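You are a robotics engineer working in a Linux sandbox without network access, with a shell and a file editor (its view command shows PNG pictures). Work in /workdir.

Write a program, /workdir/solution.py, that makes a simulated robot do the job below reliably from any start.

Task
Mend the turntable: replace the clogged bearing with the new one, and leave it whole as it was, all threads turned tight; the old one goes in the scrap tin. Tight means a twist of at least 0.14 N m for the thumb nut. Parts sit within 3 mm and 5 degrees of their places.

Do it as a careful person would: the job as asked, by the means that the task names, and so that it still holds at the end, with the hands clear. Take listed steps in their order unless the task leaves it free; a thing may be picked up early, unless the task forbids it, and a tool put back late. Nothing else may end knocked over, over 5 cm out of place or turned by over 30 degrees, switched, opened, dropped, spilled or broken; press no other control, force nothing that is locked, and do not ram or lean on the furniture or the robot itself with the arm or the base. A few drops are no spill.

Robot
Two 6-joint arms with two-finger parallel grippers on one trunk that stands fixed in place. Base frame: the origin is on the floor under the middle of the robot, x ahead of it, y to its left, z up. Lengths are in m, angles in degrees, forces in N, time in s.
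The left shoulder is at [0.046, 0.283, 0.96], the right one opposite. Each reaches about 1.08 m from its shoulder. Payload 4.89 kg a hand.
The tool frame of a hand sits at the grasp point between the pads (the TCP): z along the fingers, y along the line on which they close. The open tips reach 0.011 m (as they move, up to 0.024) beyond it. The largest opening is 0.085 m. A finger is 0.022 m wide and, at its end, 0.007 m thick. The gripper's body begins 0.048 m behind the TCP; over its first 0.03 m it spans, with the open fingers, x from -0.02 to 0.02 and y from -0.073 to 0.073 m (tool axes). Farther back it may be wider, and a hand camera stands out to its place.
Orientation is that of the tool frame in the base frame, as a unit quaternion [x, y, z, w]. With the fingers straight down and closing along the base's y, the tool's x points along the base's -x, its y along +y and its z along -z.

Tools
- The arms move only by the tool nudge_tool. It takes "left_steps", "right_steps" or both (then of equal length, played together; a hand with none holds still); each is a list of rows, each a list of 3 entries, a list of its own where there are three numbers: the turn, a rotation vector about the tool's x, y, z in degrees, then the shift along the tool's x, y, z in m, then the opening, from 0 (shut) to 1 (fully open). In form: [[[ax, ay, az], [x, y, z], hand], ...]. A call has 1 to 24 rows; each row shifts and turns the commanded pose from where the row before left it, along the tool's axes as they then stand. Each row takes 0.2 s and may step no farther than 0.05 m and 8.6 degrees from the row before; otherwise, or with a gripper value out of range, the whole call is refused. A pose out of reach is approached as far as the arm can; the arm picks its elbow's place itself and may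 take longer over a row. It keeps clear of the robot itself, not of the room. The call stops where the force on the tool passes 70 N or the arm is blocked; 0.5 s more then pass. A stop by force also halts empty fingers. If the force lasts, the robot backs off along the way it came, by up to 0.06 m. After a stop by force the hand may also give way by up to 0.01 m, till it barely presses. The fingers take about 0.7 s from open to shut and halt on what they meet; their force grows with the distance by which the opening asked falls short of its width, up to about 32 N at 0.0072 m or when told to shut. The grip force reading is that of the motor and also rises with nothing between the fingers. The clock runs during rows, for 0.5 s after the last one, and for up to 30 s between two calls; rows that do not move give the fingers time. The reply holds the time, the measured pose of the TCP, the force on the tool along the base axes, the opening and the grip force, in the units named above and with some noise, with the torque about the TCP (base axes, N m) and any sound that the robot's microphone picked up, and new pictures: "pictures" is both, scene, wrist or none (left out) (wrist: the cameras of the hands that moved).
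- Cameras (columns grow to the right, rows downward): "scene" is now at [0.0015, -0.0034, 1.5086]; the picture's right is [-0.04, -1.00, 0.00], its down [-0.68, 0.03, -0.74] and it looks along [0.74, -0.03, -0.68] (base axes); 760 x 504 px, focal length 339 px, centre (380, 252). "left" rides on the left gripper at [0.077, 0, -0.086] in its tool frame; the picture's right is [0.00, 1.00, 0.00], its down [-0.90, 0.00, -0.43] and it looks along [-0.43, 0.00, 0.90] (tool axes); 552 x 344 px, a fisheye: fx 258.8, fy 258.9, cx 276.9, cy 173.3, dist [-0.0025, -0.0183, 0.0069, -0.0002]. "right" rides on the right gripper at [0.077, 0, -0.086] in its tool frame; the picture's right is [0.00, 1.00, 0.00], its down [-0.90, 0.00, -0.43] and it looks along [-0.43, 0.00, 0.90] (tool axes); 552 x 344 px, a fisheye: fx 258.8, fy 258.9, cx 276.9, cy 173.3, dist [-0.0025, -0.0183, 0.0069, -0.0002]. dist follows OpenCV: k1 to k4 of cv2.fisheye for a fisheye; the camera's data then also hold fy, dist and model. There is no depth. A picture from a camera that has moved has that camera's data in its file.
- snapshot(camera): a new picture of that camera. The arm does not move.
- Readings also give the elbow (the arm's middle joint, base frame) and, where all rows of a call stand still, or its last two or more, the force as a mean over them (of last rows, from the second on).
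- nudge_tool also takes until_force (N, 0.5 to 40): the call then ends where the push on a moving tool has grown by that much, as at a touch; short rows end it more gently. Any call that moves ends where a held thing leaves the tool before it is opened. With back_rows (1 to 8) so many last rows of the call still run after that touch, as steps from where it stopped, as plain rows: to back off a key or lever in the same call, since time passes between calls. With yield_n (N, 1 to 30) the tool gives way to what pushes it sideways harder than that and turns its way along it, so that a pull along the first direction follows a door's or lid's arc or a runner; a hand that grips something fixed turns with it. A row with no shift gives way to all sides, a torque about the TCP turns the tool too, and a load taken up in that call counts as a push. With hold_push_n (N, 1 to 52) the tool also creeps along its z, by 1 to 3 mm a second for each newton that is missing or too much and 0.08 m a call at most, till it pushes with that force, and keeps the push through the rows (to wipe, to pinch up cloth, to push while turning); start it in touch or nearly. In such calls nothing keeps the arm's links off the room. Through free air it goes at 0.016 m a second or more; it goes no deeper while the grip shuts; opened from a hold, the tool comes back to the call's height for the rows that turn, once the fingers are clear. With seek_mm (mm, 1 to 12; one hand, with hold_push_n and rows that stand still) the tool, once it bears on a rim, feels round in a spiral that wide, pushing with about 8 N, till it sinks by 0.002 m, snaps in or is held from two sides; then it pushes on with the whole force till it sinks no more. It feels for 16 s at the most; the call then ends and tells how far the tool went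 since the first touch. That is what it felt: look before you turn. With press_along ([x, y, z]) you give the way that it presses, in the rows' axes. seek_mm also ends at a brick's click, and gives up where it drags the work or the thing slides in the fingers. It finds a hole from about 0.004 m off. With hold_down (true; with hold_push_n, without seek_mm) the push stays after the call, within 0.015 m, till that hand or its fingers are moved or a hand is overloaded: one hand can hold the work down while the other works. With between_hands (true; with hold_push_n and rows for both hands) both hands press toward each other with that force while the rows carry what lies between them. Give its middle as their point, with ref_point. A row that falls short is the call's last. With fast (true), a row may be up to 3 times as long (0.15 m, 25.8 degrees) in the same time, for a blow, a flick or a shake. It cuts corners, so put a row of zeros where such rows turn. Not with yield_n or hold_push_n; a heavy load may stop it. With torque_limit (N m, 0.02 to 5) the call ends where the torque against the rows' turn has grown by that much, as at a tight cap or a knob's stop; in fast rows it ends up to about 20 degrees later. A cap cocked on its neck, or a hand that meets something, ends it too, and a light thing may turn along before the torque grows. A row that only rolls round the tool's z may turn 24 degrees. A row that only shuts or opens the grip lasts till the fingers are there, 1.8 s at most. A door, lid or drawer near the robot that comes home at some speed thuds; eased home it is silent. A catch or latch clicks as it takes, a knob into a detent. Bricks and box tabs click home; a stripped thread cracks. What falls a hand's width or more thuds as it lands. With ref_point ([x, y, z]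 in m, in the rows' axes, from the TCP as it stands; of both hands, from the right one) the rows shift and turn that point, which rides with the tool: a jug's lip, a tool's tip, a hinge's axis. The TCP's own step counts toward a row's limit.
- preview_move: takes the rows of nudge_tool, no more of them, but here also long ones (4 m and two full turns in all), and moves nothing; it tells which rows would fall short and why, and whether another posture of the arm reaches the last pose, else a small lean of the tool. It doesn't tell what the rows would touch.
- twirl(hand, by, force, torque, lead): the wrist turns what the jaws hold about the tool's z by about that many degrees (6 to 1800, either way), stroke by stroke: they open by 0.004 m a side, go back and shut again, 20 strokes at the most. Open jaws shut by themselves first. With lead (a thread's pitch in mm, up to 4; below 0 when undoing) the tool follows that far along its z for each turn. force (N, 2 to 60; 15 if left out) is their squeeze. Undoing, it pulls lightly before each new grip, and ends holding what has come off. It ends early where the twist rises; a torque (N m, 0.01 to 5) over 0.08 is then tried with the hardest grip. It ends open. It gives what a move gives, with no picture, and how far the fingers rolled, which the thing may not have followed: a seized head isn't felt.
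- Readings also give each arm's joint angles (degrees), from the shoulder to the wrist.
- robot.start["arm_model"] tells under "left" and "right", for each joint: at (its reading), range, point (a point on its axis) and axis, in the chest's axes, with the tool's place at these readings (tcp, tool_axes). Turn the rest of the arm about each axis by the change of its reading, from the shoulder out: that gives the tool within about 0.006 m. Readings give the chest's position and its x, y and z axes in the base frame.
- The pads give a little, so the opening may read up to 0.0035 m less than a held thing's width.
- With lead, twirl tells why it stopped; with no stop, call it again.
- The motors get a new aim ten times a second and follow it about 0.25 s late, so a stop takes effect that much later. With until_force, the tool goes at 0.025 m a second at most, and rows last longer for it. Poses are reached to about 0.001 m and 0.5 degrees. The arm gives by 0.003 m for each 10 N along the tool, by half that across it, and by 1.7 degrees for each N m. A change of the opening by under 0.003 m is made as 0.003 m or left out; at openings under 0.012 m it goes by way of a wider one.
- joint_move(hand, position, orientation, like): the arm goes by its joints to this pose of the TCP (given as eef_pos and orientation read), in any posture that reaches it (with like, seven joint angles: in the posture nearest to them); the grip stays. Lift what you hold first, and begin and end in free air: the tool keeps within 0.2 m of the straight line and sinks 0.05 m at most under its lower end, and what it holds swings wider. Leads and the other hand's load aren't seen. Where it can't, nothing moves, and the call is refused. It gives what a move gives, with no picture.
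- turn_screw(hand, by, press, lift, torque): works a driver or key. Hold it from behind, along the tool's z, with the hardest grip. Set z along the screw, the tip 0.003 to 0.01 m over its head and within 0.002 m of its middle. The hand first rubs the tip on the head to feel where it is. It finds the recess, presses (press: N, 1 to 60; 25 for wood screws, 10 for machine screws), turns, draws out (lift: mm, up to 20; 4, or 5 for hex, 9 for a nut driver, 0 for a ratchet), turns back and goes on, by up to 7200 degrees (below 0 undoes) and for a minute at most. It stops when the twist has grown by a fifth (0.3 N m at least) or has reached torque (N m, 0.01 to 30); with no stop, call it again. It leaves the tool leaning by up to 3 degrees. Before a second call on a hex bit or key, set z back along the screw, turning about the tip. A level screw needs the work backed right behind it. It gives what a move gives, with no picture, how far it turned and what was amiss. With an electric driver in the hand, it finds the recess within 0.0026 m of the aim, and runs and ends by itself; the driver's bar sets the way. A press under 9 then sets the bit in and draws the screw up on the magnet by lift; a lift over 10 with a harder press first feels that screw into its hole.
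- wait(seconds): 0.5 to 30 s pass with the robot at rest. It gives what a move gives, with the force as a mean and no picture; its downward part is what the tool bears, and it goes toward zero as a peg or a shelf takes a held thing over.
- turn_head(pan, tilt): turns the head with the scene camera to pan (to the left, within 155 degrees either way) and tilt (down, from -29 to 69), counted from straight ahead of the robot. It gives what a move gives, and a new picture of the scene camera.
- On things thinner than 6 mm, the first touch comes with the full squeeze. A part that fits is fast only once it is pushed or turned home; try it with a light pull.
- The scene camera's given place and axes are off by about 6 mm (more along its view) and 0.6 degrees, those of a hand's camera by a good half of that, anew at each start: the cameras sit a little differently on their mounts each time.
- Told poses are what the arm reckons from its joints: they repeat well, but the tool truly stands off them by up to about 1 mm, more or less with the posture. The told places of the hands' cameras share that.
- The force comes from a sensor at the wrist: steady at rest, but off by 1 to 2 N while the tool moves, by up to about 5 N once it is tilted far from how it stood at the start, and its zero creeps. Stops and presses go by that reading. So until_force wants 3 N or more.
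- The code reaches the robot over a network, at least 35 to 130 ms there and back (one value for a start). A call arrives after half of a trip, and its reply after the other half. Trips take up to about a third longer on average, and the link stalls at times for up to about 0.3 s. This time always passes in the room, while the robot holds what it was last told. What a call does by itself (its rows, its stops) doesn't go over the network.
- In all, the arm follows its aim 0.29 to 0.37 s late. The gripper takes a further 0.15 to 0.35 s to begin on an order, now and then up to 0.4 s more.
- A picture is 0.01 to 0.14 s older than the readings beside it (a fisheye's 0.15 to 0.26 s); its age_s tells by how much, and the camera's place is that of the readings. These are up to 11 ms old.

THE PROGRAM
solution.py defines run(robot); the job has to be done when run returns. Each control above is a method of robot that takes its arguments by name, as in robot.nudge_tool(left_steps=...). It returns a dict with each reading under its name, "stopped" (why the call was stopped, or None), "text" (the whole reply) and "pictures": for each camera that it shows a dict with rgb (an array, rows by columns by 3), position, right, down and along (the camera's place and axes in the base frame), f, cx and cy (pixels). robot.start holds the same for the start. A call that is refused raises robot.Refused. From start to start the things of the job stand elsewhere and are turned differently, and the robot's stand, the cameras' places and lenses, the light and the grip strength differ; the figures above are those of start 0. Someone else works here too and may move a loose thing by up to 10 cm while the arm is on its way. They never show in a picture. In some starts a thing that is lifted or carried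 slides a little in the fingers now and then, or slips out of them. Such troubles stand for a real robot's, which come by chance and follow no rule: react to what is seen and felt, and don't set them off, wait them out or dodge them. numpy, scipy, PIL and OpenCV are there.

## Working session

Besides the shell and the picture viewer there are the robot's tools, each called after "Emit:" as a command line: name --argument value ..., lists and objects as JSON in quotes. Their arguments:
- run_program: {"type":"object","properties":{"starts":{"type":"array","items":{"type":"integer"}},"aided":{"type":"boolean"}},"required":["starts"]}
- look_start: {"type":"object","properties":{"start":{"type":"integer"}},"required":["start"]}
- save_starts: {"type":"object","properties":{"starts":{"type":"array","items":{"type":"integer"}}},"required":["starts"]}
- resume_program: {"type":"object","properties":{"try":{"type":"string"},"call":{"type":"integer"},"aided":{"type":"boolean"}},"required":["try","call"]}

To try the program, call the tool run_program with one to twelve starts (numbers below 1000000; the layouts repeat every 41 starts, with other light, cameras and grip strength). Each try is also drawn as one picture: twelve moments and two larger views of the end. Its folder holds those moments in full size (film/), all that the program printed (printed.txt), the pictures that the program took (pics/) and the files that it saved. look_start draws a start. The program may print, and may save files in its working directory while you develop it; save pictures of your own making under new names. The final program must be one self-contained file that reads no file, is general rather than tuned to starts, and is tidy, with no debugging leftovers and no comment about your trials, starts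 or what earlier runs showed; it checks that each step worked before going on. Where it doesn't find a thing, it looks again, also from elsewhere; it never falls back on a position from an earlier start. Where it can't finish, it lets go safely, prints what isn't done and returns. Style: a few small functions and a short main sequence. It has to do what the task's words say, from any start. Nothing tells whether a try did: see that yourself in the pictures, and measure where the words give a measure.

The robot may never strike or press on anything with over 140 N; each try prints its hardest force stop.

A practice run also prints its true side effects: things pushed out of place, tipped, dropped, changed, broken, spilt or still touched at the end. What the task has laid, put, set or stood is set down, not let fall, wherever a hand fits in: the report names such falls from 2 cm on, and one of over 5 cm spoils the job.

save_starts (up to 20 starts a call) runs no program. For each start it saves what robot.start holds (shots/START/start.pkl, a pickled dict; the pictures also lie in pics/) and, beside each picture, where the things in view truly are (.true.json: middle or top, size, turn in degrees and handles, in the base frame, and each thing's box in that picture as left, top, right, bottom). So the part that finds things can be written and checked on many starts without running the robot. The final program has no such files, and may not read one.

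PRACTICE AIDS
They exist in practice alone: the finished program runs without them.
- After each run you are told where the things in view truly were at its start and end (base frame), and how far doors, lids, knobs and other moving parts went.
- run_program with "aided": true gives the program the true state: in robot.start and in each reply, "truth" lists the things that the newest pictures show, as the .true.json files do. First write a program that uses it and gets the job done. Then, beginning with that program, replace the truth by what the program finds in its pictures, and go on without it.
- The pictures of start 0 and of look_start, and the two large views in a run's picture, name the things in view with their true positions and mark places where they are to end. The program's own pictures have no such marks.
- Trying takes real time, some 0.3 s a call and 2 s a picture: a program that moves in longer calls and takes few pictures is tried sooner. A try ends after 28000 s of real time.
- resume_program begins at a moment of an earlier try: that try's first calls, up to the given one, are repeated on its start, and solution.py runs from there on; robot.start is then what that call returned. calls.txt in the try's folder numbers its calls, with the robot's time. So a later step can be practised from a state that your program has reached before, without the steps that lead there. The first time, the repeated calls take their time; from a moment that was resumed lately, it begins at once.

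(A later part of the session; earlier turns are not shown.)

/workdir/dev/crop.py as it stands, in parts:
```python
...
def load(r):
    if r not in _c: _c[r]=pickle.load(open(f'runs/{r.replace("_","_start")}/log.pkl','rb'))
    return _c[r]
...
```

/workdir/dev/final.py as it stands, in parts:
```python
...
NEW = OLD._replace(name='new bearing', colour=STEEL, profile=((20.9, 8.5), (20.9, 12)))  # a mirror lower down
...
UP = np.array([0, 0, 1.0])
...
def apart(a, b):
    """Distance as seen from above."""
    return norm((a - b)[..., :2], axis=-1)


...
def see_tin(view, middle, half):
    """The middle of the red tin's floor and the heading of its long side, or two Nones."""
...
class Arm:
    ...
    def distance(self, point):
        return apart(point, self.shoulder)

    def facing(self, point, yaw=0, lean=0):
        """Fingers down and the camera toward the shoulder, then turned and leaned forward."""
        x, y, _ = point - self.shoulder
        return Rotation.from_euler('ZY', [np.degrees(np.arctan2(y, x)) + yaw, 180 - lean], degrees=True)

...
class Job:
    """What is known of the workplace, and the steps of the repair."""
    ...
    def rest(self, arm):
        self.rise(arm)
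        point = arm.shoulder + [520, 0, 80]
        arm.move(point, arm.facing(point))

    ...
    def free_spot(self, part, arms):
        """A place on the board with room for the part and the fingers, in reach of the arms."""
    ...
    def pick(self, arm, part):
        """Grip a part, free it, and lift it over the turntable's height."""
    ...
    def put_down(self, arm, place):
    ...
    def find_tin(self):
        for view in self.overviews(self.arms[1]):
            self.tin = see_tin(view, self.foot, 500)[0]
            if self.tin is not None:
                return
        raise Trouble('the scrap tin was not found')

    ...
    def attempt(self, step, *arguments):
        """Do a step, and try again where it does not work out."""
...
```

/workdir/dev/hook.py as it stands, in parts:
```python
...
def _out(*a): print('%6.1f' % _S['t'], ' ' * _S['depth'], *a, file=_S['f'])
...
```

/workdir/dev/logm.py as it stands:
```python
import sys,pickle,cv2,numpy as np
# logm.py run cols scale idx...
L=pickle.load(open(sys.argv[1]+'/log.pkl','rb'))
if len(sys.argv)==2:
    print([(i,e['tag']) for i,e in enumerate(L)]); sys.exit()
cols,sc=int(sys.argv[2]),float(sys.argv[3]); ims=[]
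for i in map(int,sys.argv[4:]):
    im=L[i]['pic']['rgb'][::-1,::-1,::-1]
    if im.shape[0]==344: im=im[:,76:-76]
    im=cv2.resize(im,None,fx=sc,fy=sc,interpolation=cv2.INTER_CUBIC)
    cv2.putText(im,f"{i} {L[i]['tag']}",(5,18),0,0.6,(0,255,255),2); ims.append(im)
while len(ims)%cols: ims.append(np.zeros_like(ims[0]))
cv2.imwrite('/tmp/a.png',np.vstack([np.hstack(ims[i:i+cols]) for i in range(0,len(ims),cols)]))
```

```bash
cd /workdir; python3 dev/crop.py 023_95:37:NEW 023_95:38:NEW 023_95:39:NEW 023_95:42:NEW 023_95:43:NEW 023_95:44:NEW 023_95:47:NEW 023_95:48:NEW 019_50:41:NEW 019_50:42:NEW; cp /tmp/a.png /tmp/b.png; python3 - <<'E'
import sys; sys.path.insert(0,'dev')
from crop import *
L=load('023_95')
for i in (38,43,48): print(i,L[i]['truth'].get('new bearing'))
E
python3 dev/logm.py runs/021_start82 2 2.2 0 1; ls *.md *.txt dev 2>/dev/null | tr '\n' ' '
```

```text
38 {'name': 'new bearing', 'centre': [0.862, 0.226, 0.756], 'size': [0.042, 0.042, 0.012], 'yaw': -72.0, 'tilt': 0, 'foot_top_z': [0.75, 0.762]}
43 {'name': 'new bearing', 'centre': [0.835, 0.155, 0.756], 'size': [0.042, 0.042, 0.012], 'yaw': 92.0, 'tilt': 180, 'foot_top_z': [0.75, 0.762]}
48 {'name': 'new bearing', 'centre': [0.835, 0.155, 0.756], 'size': [0.042, 0.042, 0.012], 'yaw': 87.0, 'tilt': 180, 'foot_top_z': [0.75, 0.762]}
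dev: aided1.py bench.py crop.py final.py final_v2.py holds.py hook.py inject.py lib0.py logm.py mont.py sh.sh t1.py t2.py t3.py t4.py t5.py t6.py t7.py t8.py t9.py v0.py vis.py 
```

View /tmp/b.png

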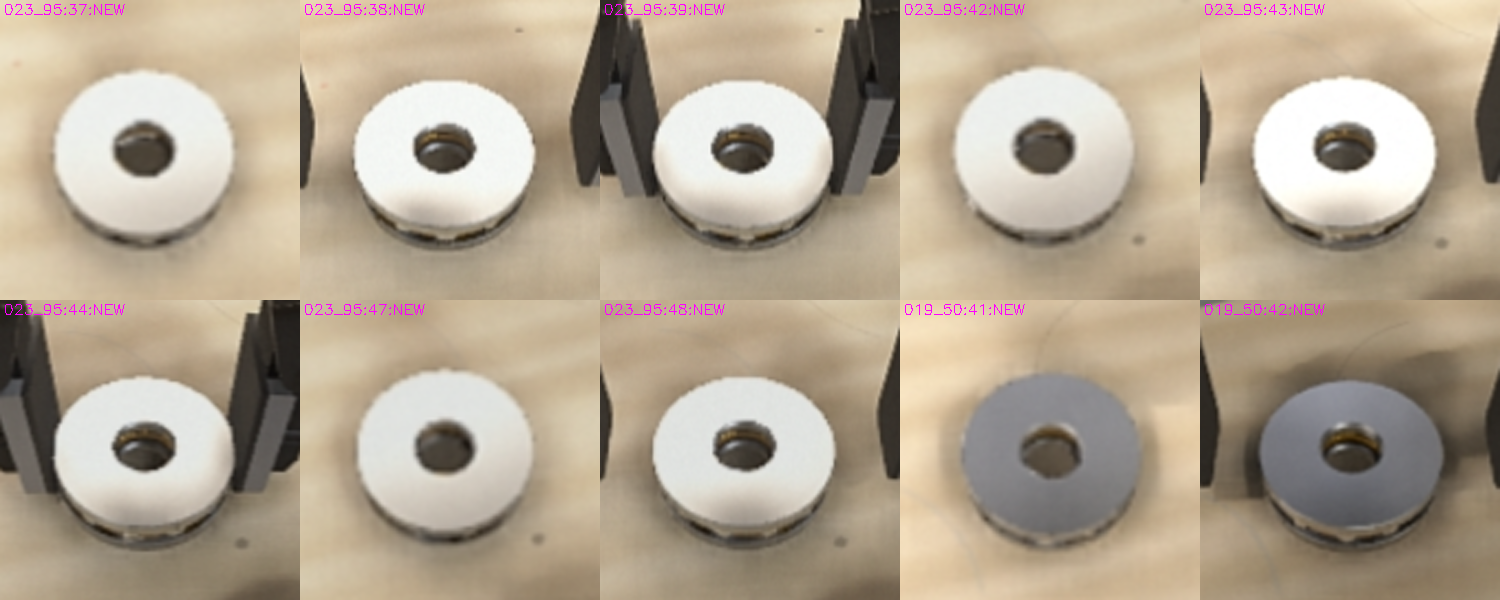

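View /workdir/runs/023_start95/film.png

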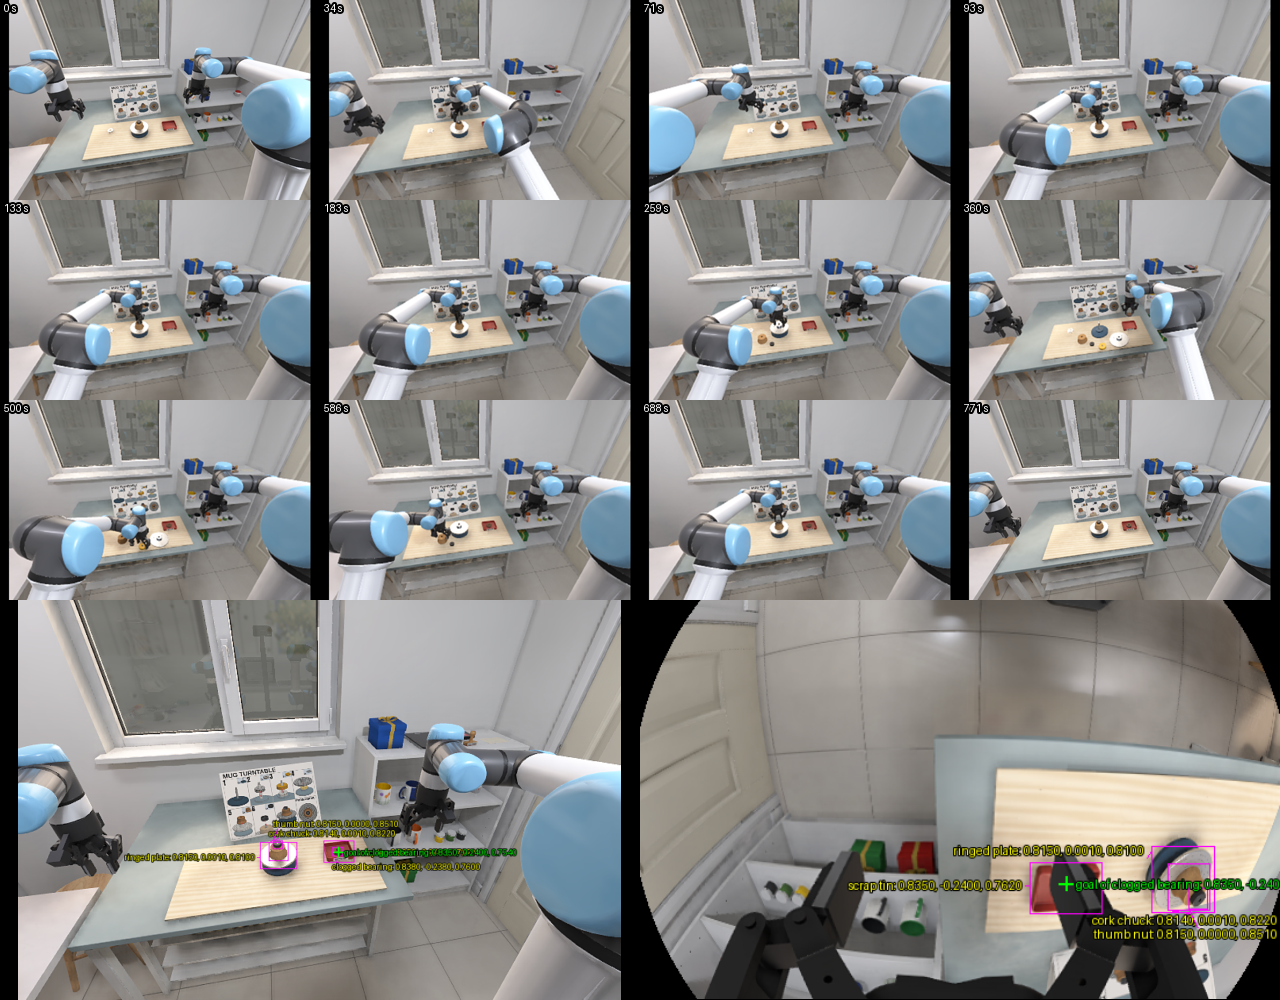

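```bash
cd /workdir; cat > /tmp/x.py <<'E'
import sys,glob; sys.path.insert(0,'dev'); from bench import *; import crop
C=[]
for d in sorted(glob.glob('runs/02[13]_*')):
    r=d.split('/')[1].replace('start','')
    for i,e in enumerate(load(r)):
        t=e['truth'].get('scrap tin')
        if t is None or 'centre' not in t: continue
        t=np.array(t['centre'])*1e3; v=mk(e)
        if F.apart(t,v.tcp)<30: C.append((v,t,e['w']<0.05))
    crop._c.clear()
for rim in (24,36,42,48):
    F.TIN_RIM=rim
    for held in (1,0):
        a=np.array([(F.see_tin(v,np.r_[t[:2],750],180)[0]-t)[:2] for v,t,h in C if h==held]); print(rim/2,'held' if held else 'open',len(a),a.mean(0),a.std(0))
E
python3 /tmp/x.py
cat > dev/far.py <<'E'

# ---- DEV: far and off-board places
def _far(robot):
    job = Job(robot); job.attempt(job.survey); arm = job.arms[0]
    plain = Job.free_turn
    for target, lean in ((job.foot + [122, 170, 0], 25), (job.foot + [-30, 425, -10], 0)):
        Job.free_turn = lambda s, a, p, pl: a.facing(pl, lean=lean)
        job.pick(arm, NEW); Job.free_turn = plain
        job.put_down(arm, target); del job.places[NEW]; _out('MOVED', target, arm.distance(target))
        job.attempt(job.fetch, job.main, NEW); _out('FETCHED', job.main.turn.apply(UP))
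        job.put_down(job.main, job.free_spot(NEW, [job.main, arm]))
    job.rest(job.busy)
_run = _far
E
cat dev/final.py dev/hook.py dev/far.py > solution.py
```

```text
12.0 held 24 [3.5  0.79] [1.   0.96]
12.0 open 24 [3.25 0.83] [0.6  0.69]
18.0 held 24 [1.08 0.08] [1.04 0.64]
18.0 open 24 [0.88 0.21] [0.88 0.58]
21.0 held 24 [0.21 0.21] [1.   0.87]
21.0 open 24 [-0.08  0.04] [0.57 0.93]
24.0 held 24 [-0.75 -0.21] [0.88 0.64]
24.0 open 24 [-1.   -0.21] [0.41 0.58]
```

Emit:
run_program --starts '[1,2,0,5]' --aided true

```text
start 1: the program ran to its end; ended at 313 s after 194 calls; force stops 0; side effects: none; picture: runs/024_start1/film.png
truly, at the start (base frame, m): new bearing middle [0.893, 0.27, 0.756], turned 137.0 degrees; ringed plate middle [0.865, 0.1, 0.81], turned -90.0 degrees; cork chuck middle [0.865, 0.1, 0.822], turned -90.0 degrees; thumb nut middle [0.865, 0.1, 0.851], turned -90.0 degrees; scrap tin top [0.885, -0.14, 0.754], turned -90.0 degrees; scrap tin middle [0.885, -0.14, 0.762], turned -90.0 degrees; turntable foot middle [0.865, 0.1, 0.802], turned -90.0 degrees; repair ware board middle [0.845, 0.1, 0.745], turned -90.0 degrees
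truly, at the end (base frame, m): new bearing middle [0.741, 0.141, 0.756], turned 125.0 degrees; ringed plate middle [0.865, 0.1, 0.81], turned -90.0 degrees; cork chuck middle [0.865, 0.1, 0.822], turned -90.0 degrees; thumb nut middle [0.865, 0.1, 0.851], turned -90.0 degrees; scrap tin top [0.885, -0.14, 0.754], turned -90.0 degrees
Trouble: the new bearing is not as it was.

start 2: the program ran to its end; ended at 92 s after 70 calls; force stops 0; side effects: none; picture: runs/024_start2/film.png
truly, at the start (base frame, m): new bearing middle [0.824, 0.232, 0.756], turned -21.0 degrees; ringed plate middle [0.865, 0.05, 0.81], turned -90.0 degrees; cork chuck middle [0.865, 0.05, 0.822], turned -90.0 degrees; thumb nut middle [0.865, 0.05, 0.851], turned -90.0 degrees; scrap tin top [0.885, -0.19, 0.754], turned -90.0 degrees
truly, at the end (base frame, m): new bearing middle [0.824, 0.232, 0.756], turned -21.0 degrees; dust cover middle [0.865, 0.05, 0.788], turned -90.0 degrees; ringed plate middle [0.865, 0.05, 0.81], turned -90.0 degrees; cork chuck middle [0.865, 0.05, 0.822], turned -90.0 degrees; thumb nut middle [0.865, 0.05, 0.851], turned -90.0 degrees; clogged bearing middle [0.865, 0.05, 0.786], turned -90.0 degrees; scrap tin top [0.885, -0.19, 0.754], turned -90.0 degrees; repair ware board middle [0.845, 0.05, 0.745], turned -90.0 degrees; turntable foot middle [0.865, 0.05, 0.802], turned -90.0 degrees; turntable leaflet middle [1.149, 0.054, 0.873], turned -83.0 degrees; scrap tin middle [0.885, -0.19, 0.762], turned -90.0 degrees
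Traceback (most recent call last):
  File "solution.py", line 896, in run
    try: _run(_Robot(robot))
         ~~~~^^^^^^^^^^^^^^^
  File "solution.py", line 907, in _far
    job.pick(arm, NEW); Job.free_turn = plain
    ~~~~~~~~^^^^^^^^^^
  File "solution.py", line 868, in g
    try: r = f(self, *a, **k)
             ~^^^^^^^^^^^^^^^
  File "solution.py", line 586, in pick
    flat = self.reach_round(arm, part)
  File "solution.py", line 579, in reach_round
    raise Trouble(f'the {part.name} is not as it was')
<run_path>.Trouble: the new bearing is not as it was

start 0: the program ran to its end; ended at 91 s after 74 calls; force stops 0; side effects: chuck bearing is still touched; picture: runs/024_start0/film.png
truly, at the start (base frame, m): new bearing middle [0.735, 0.195, 0.756], turned -139.0 degrees; ringed plate middle [0.815, 0.0, 0.81], turned -90.0 degrees; cork chuck middle [0.815, 0.0, 0.822], turned -90.0 degrees; thumb nut middle [0.815, 0.0, 0.851], turned -90.0 degrees; scrap tin top [0.835, -0.24, 0.754], turned -90.0 degrees
truly, at the end (base frame, m): new bearing middle [0.744, 0.195, 0.756], turned -138.0 degrees; ringed plate middle [0.815, 0.0, 0.81], turned -90.0 degrees; cork chuck middle [0.815, 0.0, 0.822], turned -90.0 degrees; thumb nut middle [0.815, 0.0, 0.851], turned -90.0 degrees; scrap tin top [0.835, -0.24, 0.754], turned -90.0 degrees; repair ware board middle [0.795, 0.0, 0.745], turned -90.0 degrees; turntable foot middle [0.815, 0.0, 0.802], turned -90.0 degrees; scrap tin middle [0.835, -0.24, 0.762], turned -90.0 degrees
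call last):
  File "solution.py", line 896, in run
    try: _run(_Robot(robot))
         ~~~~^^^^^^^^^^^^^^^
  File "solution.py", line 907, in _far
    job.pick(arm, NEW); Job.free_turn = plain
    ~~~~~~~~^^^^^^^^^^
  File "solution.py", line 868, in g
    try: r = f(self, *a, **k)
             ~^^^^^^^^^^^^^^^
  File "solution.py", line 590, in pick
    arm.grip(part, self.places[part])
    ~~~~~~~~^^^^^^^^^^^^^^^^^^^^^^^^^
  File "solution.py", line 868, in g
    try: r = f(self, *a, **k)
             ~^^^^^^^^^^^^^^^
  File "solution.py", line 334, in grip
    raise Trouble(f'the fingers did not close on the {part.name}')
<run_path>.Trouble: the fingers did not close on the new bearing

start 5: the program ran to its end; ended at 503 s after 297 calls; force stops 0; side effects: none; picture: runs/024_start5/film.png
truly, at the start (base frame, m): new bearing middle [0.741, 0.119, 0.756], turned -53.0 degrees; ringed plate middle [0.815, -0.05, 0.81], turned -90.0 degrees; cork chuck middle [0.815, -0.05, 0.822], turned -90.0 degrees; thumb nut middle [0.815, -0.05, 0.851], turned -90.0 degrees; scrap tin top [0.835, -0.29, 0.754], turned -90.0 degrees; scrap tin middle [0.835, -0.29, 0.762], turned -90.0 degrees
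truly, at the end (base frame, m): new bearing middle [0.785, 0.373, 0.746], turned -34.0 degrees; ringed plate middle [0.815, -0.05, 0.81], turned -90.0 degrees; cork chuck middle [0.815, -0.05, 0.822], turned -90.0 degrees; thumb nut middle [0.815, -0.05, 0.851], turned -90.0 degrees; scrap tin top [0.835, -0.29, 0.754], turned -90.0 degrees; turntable foot middle [0.815, -0.05, 0.802], turned -90.0 degrees; repair ware board middle [0.795, -0.05, 0.745], turned -90.0 degrees; turntable leaflet middle [1.118, -0.054, 0.873], turned -97.0 degrees; scrap tin middle [0.835, -0.29, 0.762], turned -90.0 degrees
Trouble: the new bearing is not as it was.
Trouble: the new bearing is not as it was.
Trouble: the new bearing is not as it was.
Trouble: the fingers did not close on the new bearing.
Trouble: the fingers did not close on the new bearing.
Trouble: the fingers did not close on the new bearing.
Trouble: the fingers did not close on the new bearing.
Trouble: the fingers did not close on the new bearing.
 arm)
    ~~~~~~~~~^^^^^^^^^^^
  File "solution.py", line 868, in g
    try: r = f(self, *a, **k)
             ~^^^^^^^^^^^^^^^
  File "solution.py", line 645, in park
    self.pick(arm, part)
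    ~~~~~~~~~^^^^^^^^^^^
  File "solution.py", line 868, in g
    try: r = f(self, *a, **k)
             ~^^^^^^^^^^^^^^^
  File "solution.py", line 590, in pick
    arm.grip(part, self.places[part])
    ~~~~~~~~^^^^^^^^^^^^^^^^^^^^^^^^^
  File "solution.py", line 868, in g
    try: r = f(self, *a, **k)
             ~^^^^^^^^^^^^^^^
  File "solution.py", line 334, in grip
    raise Trouble(f'the fingers did not close on the {part.name}')
<run_path>.Trouble: the fingers did not close on the new bearing
```

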